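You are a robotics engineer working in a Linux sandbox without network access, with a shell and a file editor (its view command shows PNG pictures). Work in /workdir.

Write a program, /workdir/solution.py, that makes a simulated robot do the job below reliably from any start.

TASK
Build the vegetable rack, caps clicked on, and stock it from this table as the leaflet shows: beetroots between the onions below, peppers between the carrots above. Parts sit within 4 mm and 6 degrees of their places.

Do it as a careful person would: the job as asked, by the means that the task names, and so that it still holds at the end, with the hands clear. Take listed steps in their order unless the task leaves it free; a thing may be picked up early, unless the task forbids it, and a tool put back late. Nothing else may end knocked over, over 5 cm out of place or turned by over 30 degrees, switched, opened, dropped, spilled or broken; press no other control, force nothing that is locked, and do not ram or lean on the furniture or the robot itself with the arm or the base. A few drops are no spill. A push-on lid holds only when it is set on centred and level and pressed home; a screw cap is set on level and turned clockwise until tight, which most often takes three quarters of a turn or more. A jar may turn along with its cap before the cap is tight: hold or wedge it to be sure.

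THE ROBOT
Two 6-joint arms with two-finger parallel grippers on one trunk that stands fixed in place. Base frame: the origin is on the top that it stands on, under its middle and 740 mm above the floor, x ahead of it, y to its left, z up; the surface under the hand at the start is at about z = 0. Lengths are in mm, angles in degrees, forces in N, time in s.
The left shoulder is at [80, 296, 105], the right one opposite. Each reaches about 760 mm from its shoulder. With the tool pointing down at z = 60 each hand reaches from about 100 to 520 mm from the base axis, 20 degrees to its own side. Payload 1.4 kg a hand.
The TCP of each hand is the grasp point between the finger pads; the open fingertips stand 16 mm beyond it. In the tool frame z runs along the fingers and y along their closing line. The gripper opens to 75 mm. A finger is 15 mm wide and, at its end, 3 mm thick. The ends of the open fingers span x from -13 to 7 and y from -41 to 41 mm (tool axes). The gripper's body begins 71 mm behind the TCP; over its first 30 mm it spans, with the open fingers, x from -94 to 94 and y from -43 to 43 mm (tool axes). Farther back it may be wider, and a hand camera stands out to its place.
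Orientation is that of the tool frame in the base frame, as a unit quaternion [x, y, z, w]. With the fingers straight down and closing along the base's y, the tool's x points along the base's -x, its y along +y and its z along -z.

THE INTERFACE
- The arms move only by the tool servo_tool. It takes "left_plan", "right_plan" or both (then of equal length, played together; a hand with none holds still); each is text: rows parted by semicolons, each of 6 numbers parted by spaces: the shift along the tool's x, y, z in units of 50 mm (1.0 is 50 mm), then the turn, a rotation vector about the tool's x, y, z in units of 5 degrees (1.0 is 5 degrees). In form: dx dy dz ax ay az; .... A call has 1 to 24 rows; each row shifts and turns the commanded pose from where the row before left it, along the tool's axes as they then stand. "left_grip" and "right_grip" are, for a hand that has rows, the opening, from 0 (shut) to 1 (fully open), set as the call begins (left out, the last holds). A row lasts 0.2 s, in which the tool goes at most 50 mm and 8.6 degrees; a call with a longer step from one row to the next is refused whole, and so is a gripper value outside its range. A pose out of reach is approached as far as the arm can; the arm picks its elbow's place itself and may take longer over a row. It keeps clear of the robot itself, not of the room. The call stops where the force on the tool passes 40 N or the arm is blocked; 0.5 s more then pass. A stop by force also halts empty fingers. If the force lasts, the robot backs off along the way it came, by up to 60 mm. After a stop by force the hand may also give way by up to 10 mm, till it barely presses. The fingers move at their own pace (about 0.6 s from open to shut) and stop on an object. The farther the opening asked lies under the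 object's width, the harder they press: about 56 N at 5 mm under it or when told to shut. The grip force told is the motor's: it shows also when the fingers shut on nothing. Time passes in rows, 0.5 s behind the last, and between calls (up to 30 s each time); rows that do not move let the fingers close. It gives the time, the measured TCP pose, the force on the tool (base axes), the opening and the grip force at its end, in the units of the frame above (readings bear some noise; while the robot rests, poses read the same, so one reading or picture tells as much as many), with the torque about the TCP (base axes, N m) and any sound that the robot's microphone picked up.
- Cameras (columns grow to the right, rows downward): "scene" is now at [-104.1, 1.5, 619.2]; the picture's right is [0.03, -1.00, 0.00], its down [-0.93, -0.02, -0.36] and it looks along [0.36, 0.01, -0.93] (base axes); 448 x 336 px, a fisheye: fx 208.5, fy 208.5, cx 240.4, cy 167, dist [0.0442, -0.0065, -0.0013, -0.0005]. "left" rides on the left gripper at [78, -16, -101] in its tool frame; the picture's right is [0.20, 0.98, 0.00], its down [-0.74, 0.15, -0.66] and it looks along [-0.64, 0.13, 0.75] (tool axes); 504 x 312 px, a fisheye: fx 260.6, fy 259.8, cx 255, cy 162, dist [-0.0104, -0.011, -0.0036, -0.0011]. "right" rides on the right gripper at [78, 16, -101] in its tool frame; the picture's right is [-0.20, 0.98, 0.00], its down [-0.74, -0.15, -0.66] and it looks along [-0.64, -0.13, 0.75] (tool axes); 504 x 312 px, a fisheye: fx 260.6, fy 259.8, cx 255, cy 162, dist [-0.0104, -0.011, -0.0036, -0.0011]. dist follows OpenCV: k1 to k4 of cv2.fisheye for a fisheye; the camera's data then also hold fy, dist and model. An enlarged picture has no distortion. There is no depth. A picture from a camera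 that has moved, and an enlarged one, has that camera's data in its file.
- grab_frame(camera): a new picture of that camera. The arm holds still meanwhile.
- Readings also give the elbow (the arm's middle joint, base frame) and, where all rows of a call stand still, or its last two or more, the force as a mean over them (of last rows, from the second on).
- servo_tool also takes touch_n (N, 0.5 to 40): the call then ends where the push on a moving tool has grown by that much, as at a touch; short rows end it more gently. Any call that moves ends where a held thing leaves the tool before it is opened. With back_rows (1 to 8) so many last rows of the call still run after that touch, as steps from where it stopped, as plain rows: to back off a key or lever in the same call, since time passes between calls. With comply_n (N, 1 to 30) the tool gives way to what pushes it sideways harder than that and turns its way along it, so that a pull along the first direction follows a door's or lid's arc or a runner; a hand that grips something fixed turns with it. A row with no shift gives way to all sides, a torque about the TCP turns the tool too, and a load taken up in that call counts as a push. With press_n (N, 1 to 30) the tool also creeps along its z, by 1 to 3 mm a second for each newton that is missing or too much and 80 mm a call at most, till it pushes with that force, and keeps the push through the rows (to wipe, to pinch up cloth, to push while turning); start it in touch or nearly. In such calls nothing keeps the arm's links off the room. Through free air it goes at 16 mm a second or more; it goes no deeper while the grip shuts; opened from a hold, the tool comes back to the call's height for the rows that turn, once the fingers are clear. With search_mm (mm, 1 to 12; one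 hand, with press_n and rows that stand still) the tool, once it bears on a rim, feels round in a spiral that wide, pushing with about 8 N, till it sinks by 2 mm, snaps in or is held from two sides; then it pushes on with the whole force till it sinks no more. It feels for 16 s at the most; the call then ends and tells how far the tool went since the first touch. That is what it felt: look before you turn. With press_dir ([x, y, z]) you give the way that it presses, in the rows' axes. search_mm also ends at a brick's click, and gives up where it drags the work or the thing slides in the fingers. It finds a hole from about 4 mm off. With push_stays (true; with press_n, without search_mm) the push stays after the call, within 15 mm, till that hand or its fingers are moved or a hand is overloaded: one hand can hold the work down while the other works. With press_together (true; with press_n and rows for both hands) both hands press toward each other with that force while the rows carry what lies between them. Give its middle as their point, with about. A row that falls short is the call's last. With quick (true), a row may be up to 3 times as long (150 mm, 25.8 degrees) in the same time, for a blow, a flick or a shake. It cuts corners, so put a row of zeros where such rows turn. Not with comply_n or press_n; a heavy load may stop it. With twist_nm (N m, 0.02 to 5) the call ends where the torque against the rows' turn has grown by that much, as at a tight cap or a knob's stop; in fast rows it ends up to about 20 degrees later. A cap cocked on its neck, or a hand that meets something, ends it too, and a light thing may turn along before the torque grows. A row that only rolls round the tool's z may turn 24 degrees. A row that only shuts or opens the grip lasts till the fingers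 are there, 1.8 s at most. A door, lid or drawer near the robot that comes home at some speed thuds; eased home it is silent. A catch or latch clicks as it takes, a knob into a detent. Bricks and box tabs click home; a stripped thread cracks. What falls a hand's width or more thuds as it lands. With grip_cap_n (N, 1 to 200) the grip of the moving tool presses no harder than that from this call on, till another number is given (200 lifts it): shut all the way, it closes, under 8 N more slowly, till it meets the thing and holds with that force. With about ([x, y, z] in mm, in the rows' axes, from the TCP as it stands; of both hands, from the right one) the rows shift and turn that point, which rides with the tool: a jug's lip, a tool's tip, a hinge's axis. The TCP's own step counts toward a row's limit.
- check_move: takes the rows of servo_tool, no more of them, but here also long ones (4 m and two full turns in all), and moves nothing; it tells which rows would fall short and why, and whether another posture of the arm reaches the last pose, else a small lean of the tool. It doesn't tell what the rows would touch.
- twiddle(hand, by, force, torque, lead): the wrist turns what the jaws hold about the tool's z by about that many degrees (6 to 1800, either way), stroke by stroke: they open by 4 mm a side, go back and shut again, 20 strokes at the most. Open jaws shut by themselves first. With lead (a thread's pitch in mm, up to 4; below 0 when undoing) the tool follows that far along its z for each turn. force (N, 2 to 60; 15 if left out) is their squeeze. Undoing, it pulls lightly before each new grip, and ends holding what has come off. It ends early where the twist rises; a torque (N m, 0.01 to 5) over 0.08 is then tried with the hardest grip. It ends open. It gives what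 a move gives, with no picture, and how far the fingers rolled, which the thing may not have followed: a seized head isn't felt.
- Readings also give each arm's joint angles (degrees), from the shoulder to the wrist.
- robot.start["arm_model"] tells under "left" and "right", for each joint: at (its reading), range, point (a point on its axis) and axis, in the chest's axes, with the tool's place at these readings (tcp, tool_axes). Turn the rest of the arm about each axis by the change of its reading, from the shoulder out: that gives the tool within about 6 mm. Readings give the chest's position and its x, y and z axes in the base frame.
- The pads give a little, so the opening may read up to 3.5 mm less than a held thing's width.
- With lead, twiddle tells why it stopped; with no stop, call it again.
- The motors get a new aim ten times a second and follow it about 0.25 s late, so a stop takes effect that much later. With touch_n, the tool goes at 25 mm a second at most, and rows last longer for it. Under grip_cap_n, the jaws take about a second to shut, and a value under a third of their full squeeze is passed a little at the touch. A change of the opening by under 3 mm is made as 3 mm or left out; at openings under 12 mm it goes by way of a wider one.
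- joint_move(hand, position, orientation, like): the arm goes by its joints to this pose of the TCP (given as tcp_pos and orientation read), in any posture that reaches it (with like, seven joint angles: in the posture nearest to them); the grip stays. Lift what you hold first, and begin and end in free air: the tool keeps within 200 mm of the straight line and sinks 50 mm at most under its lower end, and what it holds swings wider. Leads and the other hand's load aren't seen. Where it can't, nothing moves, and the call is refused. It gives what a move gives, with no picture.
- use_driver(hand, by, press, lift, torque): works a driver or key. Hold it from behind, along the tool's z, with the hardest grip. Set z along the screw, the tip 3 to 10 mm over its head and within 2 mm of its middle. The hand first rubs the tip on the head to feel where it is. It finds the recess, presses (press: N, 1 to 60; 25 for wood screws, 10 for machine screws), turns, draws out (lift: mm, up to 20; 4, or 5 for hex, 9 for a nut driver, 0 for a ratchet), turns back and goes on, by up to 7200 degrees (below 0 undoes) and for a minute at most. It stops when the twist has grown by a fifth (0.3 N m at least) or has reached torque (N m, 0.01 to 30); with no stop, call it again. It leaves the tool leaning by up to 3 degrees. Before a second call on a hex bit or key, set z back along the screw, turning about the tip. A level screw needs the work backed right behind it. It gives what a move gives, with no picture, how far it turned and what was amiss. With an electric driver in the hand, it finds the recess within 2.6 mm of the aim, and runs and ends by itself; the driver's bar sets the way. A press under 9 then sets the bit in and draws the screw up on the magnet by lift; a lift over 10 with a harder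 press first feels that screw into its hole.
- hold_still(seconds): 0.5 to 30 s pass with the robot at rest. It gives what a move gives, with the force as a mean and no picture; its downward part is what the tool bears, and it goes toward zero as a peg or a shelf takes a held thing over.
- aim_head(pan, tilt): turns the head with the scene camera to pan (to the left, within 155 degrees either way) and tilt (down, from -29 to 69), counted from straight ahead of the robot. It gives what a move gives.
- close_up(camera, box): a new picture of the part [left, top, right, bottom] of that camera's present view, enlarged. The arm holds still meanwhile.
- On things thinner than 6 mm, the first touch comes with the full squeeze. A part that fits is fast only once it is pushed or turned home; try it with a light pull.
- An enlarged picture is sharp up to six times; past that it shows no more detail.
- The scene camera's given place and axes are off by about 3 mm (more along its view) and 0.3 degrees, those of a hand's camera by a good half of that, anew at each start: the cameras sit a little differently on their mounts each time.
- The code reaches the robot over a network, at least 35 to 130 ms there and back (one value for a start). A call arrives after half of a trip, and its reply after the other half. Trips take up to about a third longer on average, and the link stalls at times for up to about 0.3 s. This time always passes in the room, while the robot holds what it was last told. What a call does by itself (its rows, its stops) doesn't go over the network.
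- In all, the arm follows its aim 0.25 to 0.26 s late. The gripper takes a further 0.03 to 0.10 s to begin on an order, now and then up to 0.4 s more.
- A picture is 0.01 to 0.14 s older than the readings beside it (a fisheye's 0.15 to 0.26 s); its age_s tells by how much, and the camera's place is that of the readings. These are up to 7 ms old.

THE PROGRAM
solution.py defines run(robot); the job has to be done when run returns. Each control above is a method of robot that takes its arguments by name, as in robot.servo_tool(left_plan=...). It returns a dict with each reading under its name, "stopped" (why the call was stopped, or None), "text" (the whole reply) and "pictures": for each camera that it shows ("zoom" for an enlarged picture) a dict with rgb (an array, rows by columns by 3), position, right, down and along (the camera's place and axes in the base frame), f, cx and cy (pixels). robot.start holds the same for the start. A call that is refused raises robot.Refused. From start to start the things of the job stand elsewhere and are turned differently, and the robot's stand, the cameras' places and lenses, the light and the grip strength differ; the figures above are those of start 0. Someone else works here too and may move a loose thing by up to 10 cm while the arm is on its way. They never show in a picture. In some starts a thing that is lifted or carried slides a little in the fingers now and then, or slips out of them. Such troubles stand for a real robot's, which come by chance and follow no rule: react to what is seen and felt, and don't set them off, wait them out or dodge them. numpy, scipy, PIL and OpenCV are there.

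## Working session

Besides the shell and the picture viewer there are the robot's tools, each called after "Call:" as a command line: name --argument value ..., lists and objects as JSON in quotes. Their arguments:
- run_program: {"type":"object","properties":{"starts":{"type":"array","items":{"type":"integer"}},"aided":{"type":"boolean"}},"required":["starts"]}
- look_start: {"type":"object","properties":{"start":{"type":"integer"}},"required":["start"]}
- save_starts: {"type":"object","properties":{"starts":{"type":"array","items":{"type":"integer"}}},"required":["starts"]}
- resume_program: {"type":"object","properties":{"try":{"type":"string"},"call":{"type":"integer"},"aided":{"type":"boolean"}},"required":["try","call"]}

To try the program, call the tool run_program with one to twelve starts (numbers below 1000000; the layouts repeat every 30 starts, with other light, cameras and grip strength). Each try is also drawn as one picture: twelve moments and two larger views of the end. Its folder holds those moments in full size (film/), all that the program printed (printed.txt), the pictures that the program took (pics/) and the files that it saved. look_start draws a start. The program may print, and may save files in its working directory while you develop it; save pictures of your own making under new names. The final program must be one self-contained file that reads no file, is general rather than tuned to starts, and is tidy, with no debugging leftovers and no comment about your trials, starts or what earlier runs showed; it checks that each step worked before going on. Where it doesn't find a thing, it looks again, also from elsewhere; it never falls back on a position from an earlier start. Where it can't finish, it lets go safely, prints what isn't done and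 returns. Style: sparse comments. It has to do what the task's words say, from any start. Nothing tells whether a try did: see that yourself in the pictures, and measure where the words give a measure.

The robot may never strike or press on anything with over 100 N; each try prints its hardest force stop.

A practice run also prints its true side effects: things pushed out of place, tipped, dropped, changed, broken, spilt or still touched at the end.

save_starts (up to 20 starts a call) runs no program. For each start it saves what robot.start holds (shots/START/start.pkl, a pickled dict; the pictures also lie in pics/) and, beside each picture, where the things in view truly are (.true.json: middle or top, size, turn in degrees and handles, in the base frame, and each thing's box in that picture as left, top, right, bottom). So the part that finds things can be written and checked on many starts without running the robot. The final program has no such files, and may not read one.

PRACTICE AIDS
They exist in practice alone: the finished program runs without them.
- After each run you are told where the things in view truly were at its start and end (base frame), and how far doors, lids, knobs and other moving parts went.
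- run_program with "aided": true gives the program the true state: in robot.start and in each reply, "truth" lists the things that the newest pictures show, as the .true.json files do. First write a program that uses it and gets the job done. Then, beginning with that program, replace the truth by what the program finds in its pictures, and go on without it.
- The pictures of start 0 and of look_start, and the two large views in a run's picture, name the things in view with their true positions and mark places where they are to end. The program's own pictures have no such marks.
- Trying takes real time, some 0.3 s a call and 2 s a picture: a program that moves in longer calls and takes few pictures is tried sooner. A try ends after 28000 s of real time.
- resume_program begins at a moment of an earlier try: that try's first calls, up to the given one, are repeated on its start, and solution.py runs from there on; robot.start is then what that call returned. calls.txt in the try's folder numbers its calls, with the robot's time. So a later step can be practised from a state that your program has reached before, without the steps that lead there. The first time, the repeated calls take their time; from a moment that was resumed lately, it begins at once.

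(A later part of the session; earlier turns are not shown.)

```bash
cd /workdir && cat src/p1_geometry.py && cat src/p3_arm.py
```

```text
"""Builds the vegetable rack and stocks it as the leaflet shows.

Lengths are in mm and angles in degrees. A pose is a 4 x 4 matrix, and a step
is a shift followed by a rotation vector, both along the world's axes.
"""
import contextlib
import copy
import itertools

import cv2
import numpy as np
from scipy.optimize import linear_sum_assignment
from scipy.sparse.csgraph import dijkstra
from scipy.spatial.transform import Rotation

norm = np.linalg.norm


class Setback(Exception):
    """A step did not work out; the table has to be looked at again."""


# ---------------------------------------------------------------- geometry

def shift(x=0.0, y=0.0, z=0.0):
    place = np.stack(np.broadcast_arrays(x, y, z), -1)
    pose = np.tile(np.eye(4), place.shape[:-1] + (1, 1))
    pose[..., :3, 3] = place
    return pose


def turn(axis, angle):
    i, j = {"x": (1, 2), "y": (2, 0), "z": (0, 1)}[axis]
    angle = np.radians(angle)
    pose = np.tile(np.eye(4), np.shape(angle) + (1, 1))
    pose[..., i, i] = pose[..., j, j] = np.cos(angle)
    pose[..., j, i] = np.sin(angle)
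    pose[..., i, j] = -np.sin(angle)
    return pose


def inv(pose):
    return np.linalg.inv(pose)


def apply(pose, points):
    return np.asarray(points) @ np.swapaxes(pose[..., :3, :3], -1, -2) + pose[..., None, :3, 3]


def unit(vectors):
    return vectors / (norm(vectors, axis=-1, keepdims=True) + 1e-12)


def stepped(pose, step):
    step = np.asarray(step, float)
    spin = Rotation.from_rotvec(step[..., 3:].reshape(-1, 3), degrees=True).as_matrix()
    result = shift(*np.moveaxis(pose[..., :3, 3] + step[..., :3], -1, 0))
    result[..., :3, :3] = spin.reshape(step.shape[:-1] + (3, 3)) @ pose[..., :3, :3]
    return result


def step_between(a, b):
    spin = b[..., :3, :3] @ np.swapaxes(a[..., :3, :3], -1, -2)
    angles = Rotation.from_matrix(spin.reshape(-1, 3, 3)).as_rotvec(degrees=True)
    return np.concatenate([b[..., :3, 3] - a[..., :3, 3], angles.reshape(spin.shape[:-1])], -1)


def distance(a, b):
    return norm(a[..., :3, 3] - b[..., :3, 3], axis=-1)


def tilt(pose):
    return np.degrees(np.arccos(np.clip(pose[..., 2, 2], -1, 1)))


def heading(pose):
    return np.degrees(np.arctan2(pose[..., 1, 0], pose[..., 0, 0]))


def levelled(pose, height):
    return shift(pose[0, 3], pose[1, 3], height) @ turn("z", heading(pose))


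def grid(*axes):
    return np.array(list(itertools.product(*axes)), float)


def span(reach, pitch):
    count = int(reach / pitch)
    return pitch * np.arange(-count, count + 1)


def spread(frame, sigmas):
    """Covariance of a step, from sigmas along and about the axes of frame."""
    gain = np.kron(np.eye(2), frame[:3, :3]) * sigmas
    return gain @ gain.T


def carried(cover, source, target):
    """The covariance of a step of source, as it shows at target."""
    gain = np.eye(6)
    gain[:3, 3:] = np.radians(np.cross(np.eye(3), target[:3, 3] - source[:3, 3]).T)
    return gain @ cover @ gain.T


def slopes(function, at, size=0.01):
    """Derivative of a pose with respect to each of its parameters, as steps."""
    return step_between(function(at), function(at + size * np.eye(len(at)))).T / size


def ramp(value, zero, one):
    return np.clip((value - zero) / (one - zero), 0, 1)


# -------------------------------------------------------------------- arms

LOW = np.array([-148, -88, 2, -88, 25, -118.0])
HIGH = np.array([173, 118, 175, 88, 155, 118.0])
PARK = np.array([22, -38, 93, -2, 90, 0.0])
FRICTION = np.array([0.25, 0.55, 0.5, 0.28, 0.42, 0.4])
STIFFNESS = np.array([80, 80, 80, 10, 10, 10.0])
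PLAY = np.array([0.17, 0.1, 0.1, 0.1, 0.1, 0.1])
WIDEST = 75.0

# An arm's errors: joint offsets, a step of its foot, a step of its camera, sag per N m in three joints.
USUAL_ERRORS = np.r_[np.zeros(10), -0.6, np.zeros(7), 0.06, 0.07, 0.4]
ERROR_SIGMAS = np.r_[[0.9] * 3, [3.2] * 3, [3.5] * 3, [0.4] * 3, [1.8] * 3, [0.2] * 3, 0.04, 0.03, 0.22]


def balls(radius, *axes):
    centres = grid(*axes)
    return np.c_[centres, np.full(len(centres), radius)]


def bead_line(a, b, radius, count):
    return np.c_[np.linspace(a, b, count), np.full(count, radius)]


# The robot as groups of balls (x, y, z, radius). A finger's y counts from its pad.
FINGER = np.vstack([balls(thick / 2, xs, [thick / 2], [z]) for z, thick, xs in (
    (14.5, 3, (-5, 0, 5.5)), (8, 5.5, (-10, -3, 4)), (-1, 8.5, (-17, -7, 3)), (-12, 12, (-25, -12, 1)),
    (-24, 16, (-34, -18, -1)), (-37, 21, (-45, -24, -3.5)), (-52, 28, (-85, -59, -33, -7)))])
SPOKES = unit(grid(*[(-1, 0, 1)] * 3))
LINKS = (
    (0, bead_line((0, 0, 100), (0, 0, 264), 48, 4)),
    (1, bead_line((0, 0, 0), (50, 0, 50), 46, 2)),
    (1, bead_line((50, 0, 60), (245, 0, 60), 44, 5)),
    (2, np.array([(-40, 0, 15, 42), (0, 0, 0, 36), (0, 0, 45, 36), (0, 0, 78, 35)])),
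    (3, balls(33, [-44], [0], (-108, -138))),
    (3, balls(14, (-81, -56, -31, -7), (-35, -12, 12, 35), [-74])),
)


def chain(side, angles):
    """Frames of the upper arm, forearm, wrist and tool, counted from the arm's foot."""
    a = np.moveaxis(angles, -1, 0)
    upper = turn("z", -side * a[0]) @ shift(20, 0, 105) @ turn("y", a[1])
    fore = upper @ shift(z=264) @ turn("y", a[2] - 90)
    wrist = fore @ shift(245, 0, 60) @ turn("y", a[3]) @ shift(x=74)
    hand = wrist @ turn("z", side * (a[4] - 90)) @ turn("x", -side * a[5])
    return upper, fore, wrist, hand @ shift(166.3, 0, -44) @ turn("y", 90)


def solve(side, pose):
    """Joint angles for a tool pose counted from the arm's foot; nan out of reach."""
    hand = pose @ turn("y", -90) @ shift(-166.3, 0, 44)
    x, y, z = np.moveaxis(hand[..., :3, 3], -1, 0)
    bearing = np.degrees(np.arctan2(y, x))
    local = turn("z", -bearing) @ hand
    pitch = np.arctan2(-local[..., 2, 0], local[..., 0, 0])
    yaw = np.degrees(np.arcsin(np.clip(local[..., 1, 0], -1, 1)))
    roll = np.degrees(np.arctan2(-local[..., 1, 2], local[..., 1, 1]))
    out, up = np.hypot(x, y) - 20 - 74 * np.cos(pitch), z - 105 + 74 * np.sin(pitch)
    reach = np.hypot(out, up)
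    cosine = (264 ** 2 + reach ** 2 - 245 ** 2 - 60 ** 2) / (2 * 264 * reach)
    lean = np.arctan2(out, up) - np.arccos(np.where(np.abs(cosine) < 1, cosine, np.nan))
    fore = np.arctan2(60, 245) - np.arctan2(up - 264 * np.cos(lean), out - 264 * np.sin(lean))
    lean, fore, pitch = np.degrees([lean, fore, pitch])
    return np.stack([-side * bearing, lean, fore - lean + 90, pitch - fore, 90 + side * yaw, -side * roll], -1)


def facing(bearing, pitch, lean=0.0):
    """A tool orientation: pitch 90 points down, lean tips the fingers' closing line."""
    return turn("z", bearing) @ turn("x", lean) @ turn("y", np.add(pitch, 90))


def sag(raw, errors):
    wrist = 1.45 * np.cos(np.radians(raw[..., 1:4].sum(-1) - 90))
    elbow = wrist + 5.5 * np.cos(np.radians(raw[..., 1:3].sum(-1) - 104))
    shoulder = elbow + 8.9 * np.sin(np.radians(raw[..., 1]))
    bent = np.stack([shoulder, elbow, wrist], -1) * errors[..., 18:]
    return errors[..., :6] + bent @ np.eye(6)[1:4]


def camera_pose(picture):
    pose = shift(*picture["position"])
    pose[:3, :3] = Rotation.from_matrix(np.c_[picture["right"], picture["down"], picture["along"]]).as_matrix()
    return pose


def eased(count):
    share = np.arange(1, count + 1) / count
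    return share - 0.8 * np.sin(2 * np.pi * share) / (2 * np.pi)


class Arm:
    """One arm. Raw angles are the motors' readings; all other angles and poses are true ones."""

    def __init__(self, robot, name):
        self.robot, self.name = robot, name
        self.side = 1 if name == "left" else -1
        self.nominal_foot = shift(60, 300 * self.side)
        self.views, self.outings, self.sore = [], 0, []
        self.held = self.grip = self.refuge = None
        self.clicks, self.lags = 0, np.array([-FRICTION, FRICTION])
        self.aim = self.read(robot.start)
        self.adrift = True
        # The fingertips are read nearly right as they start, so the errors must offset each other there.
        gain = np.eye(len(ERROR_SIGMAS))
        gain[6:9] -= slopes(lambda errors: self.tool_at(self.raw, errors), USUAL_ERRORS)[:3]
        gain[6:9, 6:9] = np.eye(3)
        self.errors, self.error_cover = gain @ USUAL_ERRORS, gain * ERROR_SIGMAS ** 2 @ gain.T
        self.usual, self.prior = self.errors, inv(self.error_cover)
        picture = robot.start["pictures"][name]
        self.mount, self.lens = inv(self.aim) @ camera_pose(picture), Shot(picture, None, None)
        stalk = bead_line((-15, 0, -115), self.mount[:3, 3] + (7, 0, -10), 13, 6)
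        self.groups = [*LINKS, (3, stalk[:-1]), (3, np.array([[*stalk[-1, :3], 24]]))]

    def read(self, reply):
        pose = shift(*reply[self.name + "_tcp_pos"])
        pose[:3, :3] = Rotation.from_quat(reply[self.name + "_orientation"]).as_matrix()
        told = np.delete(reply[self.name + "_joint angles"], 2)
        solved = solve(self.side, inv(self.nominal_foot) @ pose)
        self.raw = np.where(np.abs(solved - told) < 1, (solved + told) / 2, told)
        self.opening = reply[self.name + "_opening"]
        self.force = np.array(reply[self.name + "_ft_force"])
        self.reply = reply
        self.clicks += "snap" in reply["text"] or "click" in reply["text"]
        return pose

    # The model

    @property
    def foot(self):
        return stepped(self.nominal_foot, self.errors[6:12])

    @property
    def angles(self):
        return self.raw + sag(self.raw, self.errors)

    @property
    def pose(self):
        return self.pose_at(self.angles)

    def pose_at(self, angles):
        return self.foot @ chain(self.side, angles)[3]

    def angles_for(self, pose):
        return solve(self.side, inv(self.foot) @ pose)

    def raw_for(self, angles):
        return angles - sag(angles - sag(angles, self.errors), self.errors)

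    def leeway(self, angles):
        raw = self.raw_for(angles)
        return np.nan_to_num(np.minimum(raw - LOW, HIGH - raw).min(-1), nan=-90)

    def pressing(self, angles, force):
        """The aims with which the TCP bears down with a force."""
        heights = self.pose_at(angles[:, None] + np.eye(7, 6))[..., 2, 3]
        return angles + np.degrees(np.degrees(heights[:, 6:] - heights[:, :6]) * force / 1000 / STIFFNESS)

    def tool_at(self, raw, errors):
        return stepped(self.nominal_foot, errors[..., 6:12]) @ chain(self.side, raw + sag(raw, errors))[3]

    def camera_at(self, raw, errors):
        return self.tool_at(raw, errors) @ stepped(self.mount, errors[..., 12:18])

    def camera_slopes(self, raw):
        """How the errors show in the camera's pose, and what the joints' play adds to it."""
        rates = slopes(lambda errors: self.camera_at(raw, errors), self.errors)
        play = rates[:, :6] * PLAY
        return rates, play @ play.T + np.diag([0.3, 0.3, 0.3, 0.05, 0.05, 0.05]) ** 2

    def learn(self, raw, camera, cover):
        """Refits the errors with one more camera pose that is known from a picture."""
        self.views.append((raw, camera, cover))
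        for _ in range(3):
            info, pull = self.prior, self.prior @ (self.usual - self.errors)
            for raw, camera, cover in self.views[-40:] + self.views[:-40][:8]:
                rates, noise = self.camera_slopes(raw)
                miss = step_between(self.camera_at(raw, self.errors), camera)
                weight = inv(noise + cover)
                if len(self.views) > 5:
                    weight /= 1 + miss @ weight @ miss / 40
                info, pull = info + rates.T @ weight @ rates, pull + rates.T @ weight @ miss
            self.error_cover = inv(info)
            self.errors = self.errors + self.error_cover @ pull

    def body(self, angles, opening):
        """The arm's groups of balls in the world."""
        frames = [self.foot @ frame for frame in chain(self.side, angles)]
        finger = FINGER + (0, opening / 2, 0, 0)
        groups = self.groups + [(3, finger), (3, finger * (1, -1, 1, 1))]
        return [(apply(frames[k], group[:, :3]), group[:, 3]) for k, group in groups]

    def hulls(self, margin):
        return [(centres[:, None] + (radii[:, None, None] + margin) * SPOKES).reshape(-1, 3)
                for centres, radii in self.body(self.angles, self.opening)]

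    # Moving

    def play(self, raws, opening=None, **options):
        """Runs through raw angles, one to a row."""
        poses = self.nominal_foot @ chain(self.side, np.clip(raws, LOW, HIGH))[3]
        if opening is not None:
            options[self.name + "_grip"] = float(np.clip(opening / WIDEST, 0, 1))
        for first in range(0, len(poses), 24):
            part = poses[first:first + 24]
            steps = step_between(np.eye(4), inv(np.concatenate([[self.aim], part[:-1]])) @ part)
            rows = ";".join(" ".join(f"{value:.5f}" for value in row) for row in steps / np.repeat([50, 5], 3))
            now = self.read(self.robot.servo_tool(**{self.name + "_plan": rows}, **options))
            self.aim = part[-1]
            if self.reply["stopped"]:
                self.aim, self.adrift = now, True
                raise Setback(self.reply["stopped"])
            if "out of reach" in self.reply["text"]:
                self.adrift = True
                raise Setback("the arm fell short")

    def aimed(self):
        return solve(self.side, inv(self.nominal_foot) @ self.aim)

    def anchor(self):
        """Makes the robot's aim known again; the arm has to be in free air."""
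        try:
            self.read(self.robot.joint_move(hand=self.name, position=self.aim[:3, 3].tolist(),
                                            orientation=Rotation.from_matrix(self.aim[:3, :3]).as_quat().tolist()))
            self.adrift = False
        except self.robot.Refused:
            pass

    def follow(self, path, pace, **options):
        """Goes along path(share), a curve of raw angles, in rows of at most pace mm."""
        count = 2
        while True:
            raws = path(np.r_[0, eased(count)][:, None])
            if np.isnan(raws).any():
                raise Setback("out of reach")
            poses = chain(self.side, raws)[3]
            steps = step_between(poses[:-1], poses[1:])
            if max(norm(steps[:, :3], axis=1).max() / pace, norm(steps[:, 3:], axis=1).max() / 7.5) <= 1:
                break
            if count == 23:
                self.follow(lambda share: path(share / 2), pace, **options)
                return self.follow(lambda share: path(0.5 + share / 2), pace, **options)
            count += 1
        self.play(np.vstack([raws[1:], raws[-1]]), **options)

    def swing(self, angles, pace=45, **options):
        self.lags = (self.lags + (-FRICTION, FRICTION)) / 2
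        start, end = self.aimed(), self.raw_for(angles) + self.lead()
        self.follow(lambda share: start + share * (end - start), pace, **options)

    def lead(self, force=(0, 0, 0), at=None):
        """How far the joints' aims must lead so that the hand bears its load and pushes with force at a point."""
        loads = [(self.pose[:3, 3] if at is None else at, force)]
        if self.held:
            loads.append(((self.pose @ self.grip)[:3, 3], (0, 0, WEIGHTS[self.held.kind])))
        rates = slopes(self.pose_at, self.angles)
        torque = sum(np.degrees(rates[:3].T @ push) + rates[3:].T @ np.cross(point - self.pose[:3, 3], push)
                     for point, push in loads)
        return np.degrees(torque / 1000 / STIFFNESS)

    def lag(self, sense):
        """How far the joints trail their aims as they turn backward (-1) or forward (1)."""
        return self.lags[0] + (self.lags[1] - self.lags[0]) * (sense + 1) / 2

    def slide(self, pose, pace=14):
        """Moves the tool in a straight line."""
        start = self.pose
        step = step_between(start, pose)
        before = self.aimed() - self.raw
        ends = self.angles_for(stepped(start, np.array([[0.7], [1]]) * step))
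        after = self.lead() + self.lag(np.tanh((ends[1] - ends[0]) / 0.08))

        def path(share):
            return self.raw_for(self.angles_for(stepped(start, share * step))) + before + share * (after - before)

        self.follow(path, pace)

    def settle(self, pose, point=(0, 0, 0), within=1.0, tries=5):
        """Creeps up on a pose in free air, learning the lags, until a point of the tool is close enough."""
        goal = self.raw_for(self.angles_for(pose))
        for attempt in range(tries):
            miss = apply(pose, [point])[0] - apply(self.pose, [point])[0]
            if norm(miss * (1, 1, 0.4)) < within:
                break
            if attempt and norm(miss) > 12:
                self.adrift = True
                raise Setback("the hand is held up")
            sense = np.sign(goal - self.raw) * (np.abs(goal - self.raw) > 0.09)
            self.swing_raw(goal + self.lead() + self.lag(sense), 5)
            gains = np.where(sense == [[-1], [1]], 0.8, 0.25) * np.abs(sense)
            self.lags = np.clip(self.lags + gains * np.clip(goal - self.raw, -0.5, 0.5), -1.6, 1.6)

    def insist(self, pose):
        """Adds to the aim what the tool still lacks of a pose, against a light resistance."""
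        goal = self.raw_for(self.angles_for(pose))
        for _ in range(4):
            if distance(pose, self.pose) > 1.2:
                self.swing_raw(self.aimed() + 0.6 * np.clip(goal - self.raw, -1.2, 1.2), 2)

    def swing_raw(self, end, pace=3):
        start = self.aimed()
        self.follow(lambda share: start + share * (end - start), pace)

    def lean(self, pose, force, point):
        """Aims at a pose and bears down on a point with a force, without pushing it sideways."""
        self.swing_raw(self.raw_for(self.angles_for(pose)) + self.lead((0, 0, -force), point), 8)

    def fingers(self, opening, **options):
        self.play([self.aimed()], opening, **options)
        self.play([self.aimed()])

    def look(self, points=None, margin=25):
        """A picture from the hand's camera, enlarged round points if there are any."""
        self.lens.pose = self.camera_at(self.raw, self.errors)
        if points is None:
            picture = self.robot.grab_frame(camera=self.name)["pictures"][self.name]
        else:
            picture = self.robot.close_up(camera=self.name, box=self.lens.box(points, margin))["pictures"]["zoom"]
        self.raw = solve(self.side, inv(self.nominal_foot) @ camera_pose(picture) @ inv(self.mount))
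        rates, noise = self.camera_slopes(self.raw)
        shot = Shot(picture, self.camera_at(self.raw, self.errors), noise + rates @ self.error_cover @ rates.T)
        return shot.without(self.hulls(1.5)[-2:])
```

```bash
cd /workdir && cat src/p6_job.py
```

```text
# --------------------------------------------------------------------- job

# Parts that are fitted: how far above its seat each engages, and the depths that it is lowered by.
FITS = {
    "post": (RIM - SEAT, (8, 16, 28, 42)),
    "yellow": (POST_LENGTH - SHOULDER, (10, 20, 32)),
    "cap": (POST_LENGTH - SHOULDER - RIM + RING_FOOT - CAP_GAP, (9,)),
}
LATE = ("cap", "carrot", "pepper")
SHORTFALLS = (0, 12, 20, 28, 38)  # A carrot may be laid this far short of its place and pushed the rest.
EASY, SETBACKS, STEPS = 9.0, 20, 150


class Transfer:
    """A way for an arm to carry a thing to a slot."""

    def __init__(self, thing, slot, arm=None, pick=None, place=None):
        self.thing, self.slot, self.arm, self.pick, self.place = thing, slot, arm, pick, place
        self.cost, self.grip = np.inf if place is None else place.cost, None


def cheapest(options):
    return min(options, key=lambda option: option.cost)


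class Job:
    def __init__(self, robot):
        self.robot = robot
        self.arms = [Arm(robot, "left"), Arm(robot, "right")]
        self.table = Table(robot, self.arms)
        self.rng = np.random.default_rng(0)
        self.plan = None
        self.hunted = self.cleared = False
        self.unchecked, self.flips = None, (0, 180)

    # Getting about

    def unfold(self):
        for arm in self.arms:
            tool = shift(*arm.pose[:3, 3] + (0, 0, 140)) @ facing(0, 50)
            arm.slide(tool, 30)
            arm.anchor()
            arm.swing(PARK)
        self.robot.aim_head(**HEAD)

    def travel(self, arm, angles, opening=None):
        self.park(self.arms[arm is self.arms[0]])
        if arm.adrift:
            arm.anchor()
        for waypoint in Router(arm, self.table.space(arm), max(arm.opening, opening or 0), self.rng).route(angles):
            arm.refuge = arm.angles
            arm.swing(waypoint, 32 if arm.held else 45, opening=opening)
        arm.refuge = None

    def park(self, arm):
        if np.abs(arm.angles - PARK).max() > 6:
            self.travel(arm, PARK)

    def recover(self):
        """Backs out of whatever the hands were at, and surveys the table."""
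        for arm in self.arms:
            if arm.held and not fits_between(arm.held.kind, arm.opening):
                self.table.forget(arm.held)
                arm.held = None
            if not arm.held and arm.reply[arm.name + "_grasp_force"] > 5:
                arm.fingers(arm.opening + 12)
            refuge, arm.refuge = arm.refuge, None
            if refuge is not None:
                arm.sore.append(arm.angles)
                arm.swing(refuge, 14)
            if arm.adrift:
                arm.anchor()
        for arm in self.arms:
            self.park(arm)
        self.table.survey()
        self.hunted, self.unchecked = False, None

    # Looking with the hands

    def sight(self, arm, basket):
        """Looks at a basket from the head and from the hand, to learn where the arm truly is."""
        watched = self.table.watch(basket)
        shot, shape, matched = self.table.view_of(arm.look(), basket), SHAPES[basket.kind], 0
        if shot.seen_share(shape, basket.pose) > 0.2 and watched is not False:
            cover = carried(shot.doubt, shot.pose, basket.pose)
            shot.doubt = np.zeros((6, 6))
            start, _, _ = shot.locate(shape, basket.pose, cover)
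            pose, cover, matched = shot.fit(shape, start, np.diag([30, 30, 30, 9, 9, 9.0]) ** 2, reaches=(3, 2, 2))
        if matched > 0.5:
            camera = basket.pose @ inv(pose) @ shot.pose
            arm.learn(arm.raw, camera, carried(cover + np.diag([0.3, 0.3, 0.1, 0.03, 0.03, 0.1]) ** 2, pose, camera))
        elif watched is False:
            raise Setback(f"the {basket.kind} basket is not where it was")

    def viewpoints(self, arm, target, count):
        """Joint angles from which the hand's camera looks toward a point, with room to spare."""
        bearing, pitch, lean, reach, down = self.rng.uniform(
            (-60, 25, -25, 190, -12), (60, 100, 25, 300, 12), (count, 5)).T
        radial = target - arm.foot[:3, 3]
        cameras = facing(np.degrees(np.arctan2(radial[1], radial[0])) + bearing, pitch, lean) @ arm.mount
        cameras[:, :3, 3] = target - reach[:, None] * (cameras @ turn("x", down))[:, :3, 2]
        angles = arm.angles_for(cameras @ inv(arm.mount))
        angles = angles[(arm.leeway(angles) > 8) & (angles[:, 2] > 30) & (np.abs(angles[:, 4] - 90) < 45)]
        if len(angles):
            margin = 60 if not arm.views else 35 if len(arm.views) < 3 else 20
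            angles = angles[clearance(arm, self.table.space(arm), angles, WIDEST) > margin]
        return angles

    def calibrate(self, arm):
        baskets = [self.table.yellow, self.table.green]
        while len(arm.views) < 6 and arm.outings < 12:
            arm.outings += 1
            options = []
            for basket in baskets:
                for angles in self.viewpoints(arm, basket.place + (0, 0, 30), 400)[:40]:
                    rates, noise = arm.camera_slopes(arm.raw_for(angles))
                    gain = np.linalg.slogdet(noise + np.diag([1, 1, 1, 0.2, 0.2, 0.2]) ** 2
                                             + rates @ arm.error_cover @ rates.T)[1]
                    way = norm(angles - arm.angles)
                    options.append((gain - way / 150 - 3 * (way < 20), angles, basket))
            if options:
                _, angles, basket = max(options, key=lambda option: option[0])
                self.travel(arm, angles)
                self.sight(arm, basket)

    @property
    def ready_arms(self):
        return [arm for arm in self.arms if len(arm.views) >= 3]

    def hunt(self):
        """Looks for missing things with the hands' cameras, first where the head can't see."""
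        table, self.hunted = self.table, True
        points = grid(np.arange(100, 600, 40), np.arange(-800, table.holder.place[1] + 100, 40), [16])
        space = table.space(self.arms[0])
        points = points[space.gaps(points[:, None], [0]).min(1) > 0]
        worth = np.array([1 + 20 * table.hidden(Thing("cap", shift(*point[:2]))) for point in points], float)
        for _ in range(10):
            if not any(map(table.missing, RESTS)):
                return
            options = []
            for arm, target in itertools.product(self.ready_arms, self.rng.choice(points, 8, p=worth / worth.sum())):
                for angles in self.viewpoints(arm, target, 100)[:3]:
                    arm.lens.pose = arm.camera_at(arm.raw_for(angles), arm.errors)
                    seen = arm.lens.shows(arm.lens.pixels(points), 25) & (norm(points - arm.lens.eye, axis=1) < 400)
                    seen[seen] = space.sight_gap(arm.lens.eye, points[seen]) > 0
                    options.append((worth[seen].sum(), arm, angles, seen))
            if options:
                _, arm, angles, seen = max(options, key=lambda option: option[0])
                self.travel(arm, angles, WIDEST)
                table.admit(table.spot(arm.look(), table.area))
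                worth[seen] *= 0.1
        table.phantoms.clear()

    # Choosing

    def goals(self, thing, slot, space):
        """The poses that a thing may be given at a slot, and what speaks against each."""
        if slot.kind == "yellow":
            return slot.pose @ turn("z", np.array([0, 180])), 0
        poses, costs, load = slot.pose[None], 0, LOADS[slot.kind]
        if slot.kind == "carrot" and slot.base:
            placed = [other for other in self.table.things if other.kind == "carrot" and other.base]
            flip, short = grid([180 * (other.local[2, 2] < 0) for other in placed[:1]] or self.flips, SHORTFALLS).T
            poses = slot.pose @ shift(y=-np.sign(slot.local[1, 3]) * short) @ turn("x", flip)
            costs = np.array([way and 4 + way / 20 + self.push_for(thing, pose, slot).cost / 4
                              for pose, way in zip(poses, short)])
        if slot.kind in VEGETABLES:
            costs = np.where(space.gaps(apply(poses, load[:, :3]), load[:, 3]).min(1) > -6, costs, np.inf)
        return poses, costs

    def transfers(self, thing, slots, start=None):
        """For each slot, the best way to carry a thing there from where it is or from start."""
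        options = [[Transfer(thing, slot)] for slot in slots]
        for arm in self.ready_arms:
            space = self.table.space(arm, thing)
            starts = picks(arm, space, start or thing)
            costs = np.array([[pick.cost] for pick in starts])
            for slot, ways in zip(slots, options):
                goals, extras = self.goals(thing, slot, space)
                ends = places(arm, space, thing.kind, goals, HANDLING[thing.kind].grips, costs + extras)
                ways += [Transfer(thing, slot, arm, pick, place) for pick, place in zip(starts, ends)]
        return [cheapest(ways) for ways in options]

    def pairings(self, slots):
        """The best way to share out the loose things among slots, as one transfer for each."""
        ways = [self.transfers(thing, slots) for thing in self.table.loose(slots[0].kind)]
        costs = np.reshape([min(way.cost, 25) for row in ways for way in row], (-1, len(slots)))
        return [ways[row][column] for row, column in zip(*linear_sum_assignment(costs))]

    def detour(self, thing, slot):
        """The best transfer of a thing to a free spot from which it can go on to the slot."""
        spots = self.table.free_spots(thing)
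        ways = sorted(self.transfers(thing, [spots[k] for k in self.rng.permutation(len(spots))[:40]]),
                      key=lambda way: way.cost)
        with self.table.imagined(slot.kind):
            for way in ways:
                if np.isfinite(way.cost):
                    way.cost += self.transfers(thing, [slot], way.slot)[0].cost
        return cheapest(ways + [Transfer(thing, None)])

    def clearing(self):
        """A transfer that saves a thing from being walled in by the rack, or turns it round, if one is needed."""
        for kind in LATE:
            options = []
            with self.table.imagined(kind):
                for flip in self.flips[:2 if kind == "carrot" else 1]:
                    either, self.flips = self.flips, (flip,)
                    ways, self.flips = self.pairings(self.table.open_slots(kind)), either
                    options.append((sum(min(way.cost, 25) for way in ways), flip, ways))
            _, flip, ways = min(options)
            if kind == "carrot":
                self.flips = (flip,)
            for direct in ways:
                way = self.detour(direct.thing, direct.slot) if direct.cost > EASY else direct
                if way.cost < direct.cost - 1:
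                    return way
        self.cleared = True
        return None

    def choose(self, slots):
        """The next transfer. Where parts get in each other's way, the hardest of the slots goes first."""
        kind = slots[0].kind
        things = self.table.loose(kind)
        if not things:
            raise Setback(f"a {kind} is not to be found")
        ways = self.pairings(slots) if kind in LATE else [
            cheapest(ways) for ways in zip(*(self.transfers(thing, slots) for thing in things))]
        way = max(ways, key=lambda way: way.cost)
        if kind in LATE and (kind != "carrot" or way.cost > 2 * EASY):
            way = cheapest(ways)
        if way.cost > 2 * EASY:
            way = cheapest([way] + [self.detour(thing, way.slot) for thing in things[:2]])
        if not np.isfinite(way.cost):
            raise Setback(f"no way to move a {kind}")
        return way

    # Taking

    def recheck(self, arm, thing):
        """Finds a thing again with the hand that hovers over it."""
        shot = arm.look(thing.points if thing.kind == "cap" else None, 80)
        self.table.notice(shot, thing.place)
        if not self.table.track(shot, thing) and not self.table.watch(thing):
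            self.table.forget(thing)
            self.table.phantoms.append(thing.pose)
            raise Setback(f"the {thing.kind} is not where it was")

    def take(self, plan):
        arm, thing, pick, handling = plan.arm, plan.thing, plan.pick, HANDLING[plan.thing.kind]
        grip, planned = inv(pick.tool) @ pick.pose, thing.pose
        self.travel(arm, arm.angles_for(pick.hover), handling.wide)
        self.recheck(arm, thing)
        if norm(step_between(planned, thing.pose)) > 12:
            return
        pose = thing.pose @ inv(planned) @ pick.pose
        tool = pose @ inv(grip)
        arm.refuge = arm.angles
        arm.slide(stepped(tool, 0.35 * step_between(pick.tool, pick.hover)))
        arm.slide(tool, 8)
        arm.settle(tool, within=1.5)
        arm.fingers(0, grip_cap_n=handling.squeeze)
        if not fits_between(thing.kind, arm.opening):
            self.table.forget(thing)
            raise Setback(f"the fingers missed the {thing.kind}")
        thing.rest_on(None)
        arm.held, arm.grip, self.plan = thing, inv(arm.pose) @ pose, plan
        arm.grip[1, 3] = grip[1, 3]
        plan.grip, tool = arm.grip, arm.pose
        raised = shift(z=handling.lift) @ tool
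        arm.refuge = arm.angles_for(raised)
        arm.slide(raised, 12)
        if (raised - arm.pose)[2, 3] > 7 + 2 * WEIGHTS[thing.kind]:
            arm.slide(tool, 8)
            self.let_go(arm, pick)
            raise Setback(f"something came along with the {thing.kind}")

    # Placing

    def gauge(self, arm, basket):
        """Finds where the held thing is, from the hand and the head; returns the doubt in that."""
        thing, tool, shot = arm.held, arm.pose, arm.look()
        thing.pose = tool @ self.plan.grip
        sigmas = (2.5, 0.8, 2.5, 0.3, 0.3, 0.3) if thing.kind in PLUMP else (3.5, 0.7, 3.5, 1, 2.5, 1)
        cover = carried(spread(tool, sigmas), tool, thing.pose)
        cover = inv(inv(cover) + np.diag([0, 0, 1 / 2.5, 0, 0, 0]) ** 2)
        view, pose = self.table.view_of(shot, thing), thing.pose
        view.doubt = np.diag([0.5, 0.5, 0.5, 0.08, 0.08, 0.08]) ** 2
        seen, left, matched = view.locate(SHAPES[thing.kind], pose, cover)
        if matched > 0.6:
            pose, cover = seen, left
        view, doubt = self.table.view_of(shot, basket), carried(shot.doubt, shot.pose, basket.pose)
        view.doubt = np.zeros((6, 6))
        seen, left, matched = view.locate(SHAPES[basket.kind], basket.pose, doubt)
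        if matched > 0.5:
            pose, doubt = basket.pose @ inv(seen) @ pose, left
        thing.pose = pose
        cover = cover + carried(doubt, basket.pose, pose) + np.diag([0.4, 0.4, 0.4, 0.1, 0.1, 0.1]) ** 2
        self.table.track(self.table.look(np.vstack([thing.points, thing.points - (0, 0, 20)])), thing, cover)
        arm.grip = inv(arm.pose) @ thing.pose
        return cover

    def set_down(self, arm, basket, goal):
        self.gauge(arm, basket)
        if arm.held.kind in PLUMP:
            goal = shift(*goal[:3, 3] - (arm.pose @ arm.grip)[:3, 3]) @ arm.pose @ arm.grip
        tool = goal @ inv(arm.grip)
        arm.slide(shift(z=14) @ tool, 10)
        arm.slide(shift(z=4) @ tool, 4)
        arm.settle(shift(z=4) @ tool, arm.grip[:3, 3], 0.8)
        arm.slide(shift(z=-1) @ tool, 3)

    def seat(self, arm, basket, local):
        """Lowers the held part into or onto its seat, trying a little to each side if it meets the rim."""
        entry, arm.clicks = FITS[arm.held.kind][0], 0
        for aside in (0, 0, 2.5, -2.5, 4.5, -4.5):
            for _ in range(4):
                cover = self.gauge(arm, basket)
                goal = shift(*aside * np.linalg.eigh(cover[:2, :2])[1][:, 1]) @ basket.pose @ local
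                over = shift(z=entry + 5) @ goal
                miss = norm(step_between(over, arm.pose @ arm.grip) * (1, 1, 0.3, 0.7, 0.7, 1))
                arm.settle(over @ inv(arm.grip), arm.grip[:3, 3], 0.7)
                if miss < 2:
                    break
            try:
                if self.lower(arm, basket, goal):
                    return
            except Setback:
                # A part that is well engaged would pull the rack along if it were lifted.
                if arm.clicks or (arm.pose @ arm.grip)[2, 3] < goal[2, 3] + entry - 15:
                    return
                raise
            arm.swing(arm.refuge, 8)
            self.sight(arm, basket)
        raise Setback(f"the {arm.held.kind} doesn't go home")

    def lower(self, arm, basket, goal):
        """Whether the held part goes down to its seat."""
        kind = arm.held.kind
        entry, depths = FITS[kind]
        for depth in depths:
            arm.slide(shift(z=entry - depth) @ goal @ inv(arm.grip), 3)
            reached = goal[2, 3] + entry - (arm.pose @ arm.grip)[2, 3]
            if reached < 0.55 * depth:
                break
        if reached < min(0.55 * depths[-1], 10):
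            return False
        if kind == "yellow":
            self.gauge(arm, basket)
            return apply(arm.pose @ arm.grip, np.c_[LUGS, np.zeros(4)])[:, 2].max() < goal[2, 3] + 15
        return kind == "post" or self.press(arm, goal)

    def press(self, arm, goal):
        """Bears down on the held cap; tells whether it clicked."""
        tool = goal @ inv(arm.grip)
        for force in (6, 12, 16, 20, 25, 30):
            if not arm.clicks:
                arm.lean(tool, force, goal[:3, 3])
        arm.lean(tool, 0, goal[:3, 3])
        return arm.clicks > 0

    def let_go(self, arm, place):
        thing, handling = arm.held, HANDLING[arm.held.kind]
        thing.pose = arm.pose @ arm.grip
        away = stepped(arm.pose, step_between(place.tool, place.hover))
        arm.held, arm.refuge = None, arm.angles_for(away)
        arm.fingers(arm.opening + handling.loose - handling.width + 1.5)
        arm.slide(away, 12)
        arm.refuge = None

    def destination(self, back=False):
        """Where the held thing can go with the grip that it has: to its slot, another one, or back."""
        arm, thing, pick = self.plan.arm, self.plan.thing, self.plan.pick
        space, grips = self.table.space(arm), (inv(pick.pose) @ pick.tool)[None]
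        slots = self.table.open_slots(thing.kind) if self.plan.slot.base else [self.plan.slot]
        slots = [] if back else sorted(slots, key=lambda slot: slot is not self.plan.slot)
        for slot in slots + [Thing(thing.kind, pick.pose)] + self.table.free_spots(thing):
            goals, extras = self.goals(thing, slot, space)
            place = places(arm, space, thing.kind, goals, grips, extras)[0]
            if np.isfinite(place.cost):
                return slot, place
        raise Setback(f"no place for the {thing.kind}")

    def deliver(self, slot, place):
        arm, thing, basket = self.plan.arm, self.plan.thing, slot.base
        local = inv(slot.pose) @ place.pose
        self.travel(arm, arm.angles_for(shift(z=HANDLING[thing.kind].drop) @ place.tool))
        if basket:
            self.sight(arm, basket)
        arm.refuge = arm.angles
        slot.tries += 1
        if thing.kind in FITS and basket:
            self.seat(arm, basket, slot.local @ local)
        else:
            self.set_down(arm, basket or self.table.green, shift(*slot.allowance) @ slot.pose @ local)
        self.let_go(arm, place)
        thing.rest_on(slot if basket else None)
        self.unchecked = thing.kind
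        for other in self.table.things:
            if other.base and other.kind != thing.kind:
                other.base.mends = max(other.base.mends, 3)
        if thing.kind in FITS and basket:
            thing.local = np.eye(4)
            self.inspect(arm, thing)
        elif thing.kind in RESTS:
            self.table.lay(thing)
            self.recheck(arm, thing)

    def inspect(self, arm, part):
        cover = np.diag([1.5, 1.5, 1.5, 1, 1, 1]) ** 2
        seen = self.table.track(self.table.look(part.points), part, cover)
        if seen is False and not self.table.track(arm.look(), part, cover) or misfit(part, part.base) > 1.2:
            self.table.forget(part)
            raise Setback(f"the {part.kind} doesn't sit right")
        if part.kind != "yellow":
            part.local = np.eye(4)

    def mend(self, thing):
        """Brings a vegetable closer to its place, by a push or by setting it down anew."""
        slot = thing.base
        slot.mends += 1
        if thing.kind == "carrot" and abs(thing.local[1, 3]) > max(2.5, 1.2 * abs(thing.local[2, 3])):
            push = self.push_for(thing, thing.pose, slot)
            if np.isfinite(push.cost):
                return self.nudge(push)
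        way = self.transfers(thing, [slot])[0]
        if way.cost < 2 * EASY:
            if distance(thing.pose, slot.pose) < 8:
                slot.allowance = slot.allowance + 0.35 * (slot.place - thing.place) * (1, 1, 0)
            self.take(way)

    def push_for(self, carrot, pose, slot):
        """The best way to push a carrot sideways from a pose to its slot."""
        flip = turn("x", 180 * (pose[:3, 2] @ slot.pose[:3, 2] < 0))
        way = slot.pose[:3, 1] * np.sign(slot.pose[:3, 1] @ (slot.place - pose[:3, 3]))
        starts, ends = shift(*-6 * way) @ pose @ PUSHES, shift(*2 * way) @ slot.pose @ flip @ PUSHES
        options = [Transfer(carrot, slot)]
        for arm in self.ready_arms:
            space, costs = self.table.space(arm, carrot), np.where(ends[:, :3, 0] @ way > 0.3, 0, np.inf)
            for tools, weight in ((starts, 1), (ends, 1), (shift(z=25) @ starts, 0.3), (shift(z=50) @ starts, 0.3)):
                costs = strain(arm, space, tools, PUSH_OPENING, costs, weight)
            k = costs.argmin()
            visit = Visit(slot.pose @ flip, ends[k], shift(*-8 * way + (0, 0, 4)) @ ends[k], costs[k])
            options.append(Transfer(carrot, slot, arm, Visit(pose, starts[k], shift(z=50) @ starts[k], 0), visit))
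        return cheapest(options)

    def nudge(self, push):
        arm, start, end = push.arm, push.pick, push.place
        self.travel(arm, arm.angles_for(start.hover), PUSH_OPENING)
        self.sight(arm, push.slot.base)
        arm.refuge = arm.angles
        arm.slide(start.tool, 8)
        arm.settle(start.tool)
        arm.slide(end.tool, 2)
        arm.insist(end.tool)
        arm.slide(end.hover, 4)
        arm.swing(arm.refuge, 12)
        arm.refuge, push.thing.pose, self.unchecked = None, end.pose, "carrot"

    # The whole job

    def advance(self):
        """Takes the next step; tells whether the job is done."""
        table = self.table
        kind = next((slot.kind for slot in table.open_slots()), None)
        for arm in self.arms:
            self.calibrate(arm)
        if any(arm.held for arm in self.arms):
            self.deliver(*self.destination())
        elif self.unchecked not in (None, kind):
            self.recover()
        elif not self.hunted and any(map(table.missing, RESTS)):
            self.hunt()
        elif table.astray(2.5 if self.unchecked else 0):
            self.mend(table.astray(2.5 if self.unchecked else 0)[0])
        elif kind:
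            self.take(kind == "post" and not self.cleared and self.clearing() or self.choose(table.open_slots(kind)))
        else:
            return True
        return False

    def work(self, unsure=True):
        """Tells whether the job got done."""
        setbacks = 0
        for _ in range(STEPS):
            try:
                if unsure:
                    self.recover()
                unsure = False
                if self.advance():
                    return True
            except (Setback, self.robot.Refused) as setback:
                print("Looking again:", setback)
                unsure, setbacks = True, setbacks + 1
                if setbacks == SETBACKS:
                    break
        return False

    def give_up(self):
        """Sets down what a hand still holds, clears the hands and tells what is left to do."""
        for _ in range(3):
            with contextlib.suppress(Setback, self.robot.Refused):
                self.recover()
                if not any(arm.held for arm in self.arms):
                    break
                self.deliver(*self.destination(back=True))
        left = [slot.kind for slot in self.table.open_slots()]
        print("Not done:", ", ".join(f"{left.count(kind)} x {kind}" for kind in dict.fromkeys(left)) or "last check")


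def run(robot):
    job = Job(robot)
    job.unfold()
    if not job.work():
        job.give_up()
```

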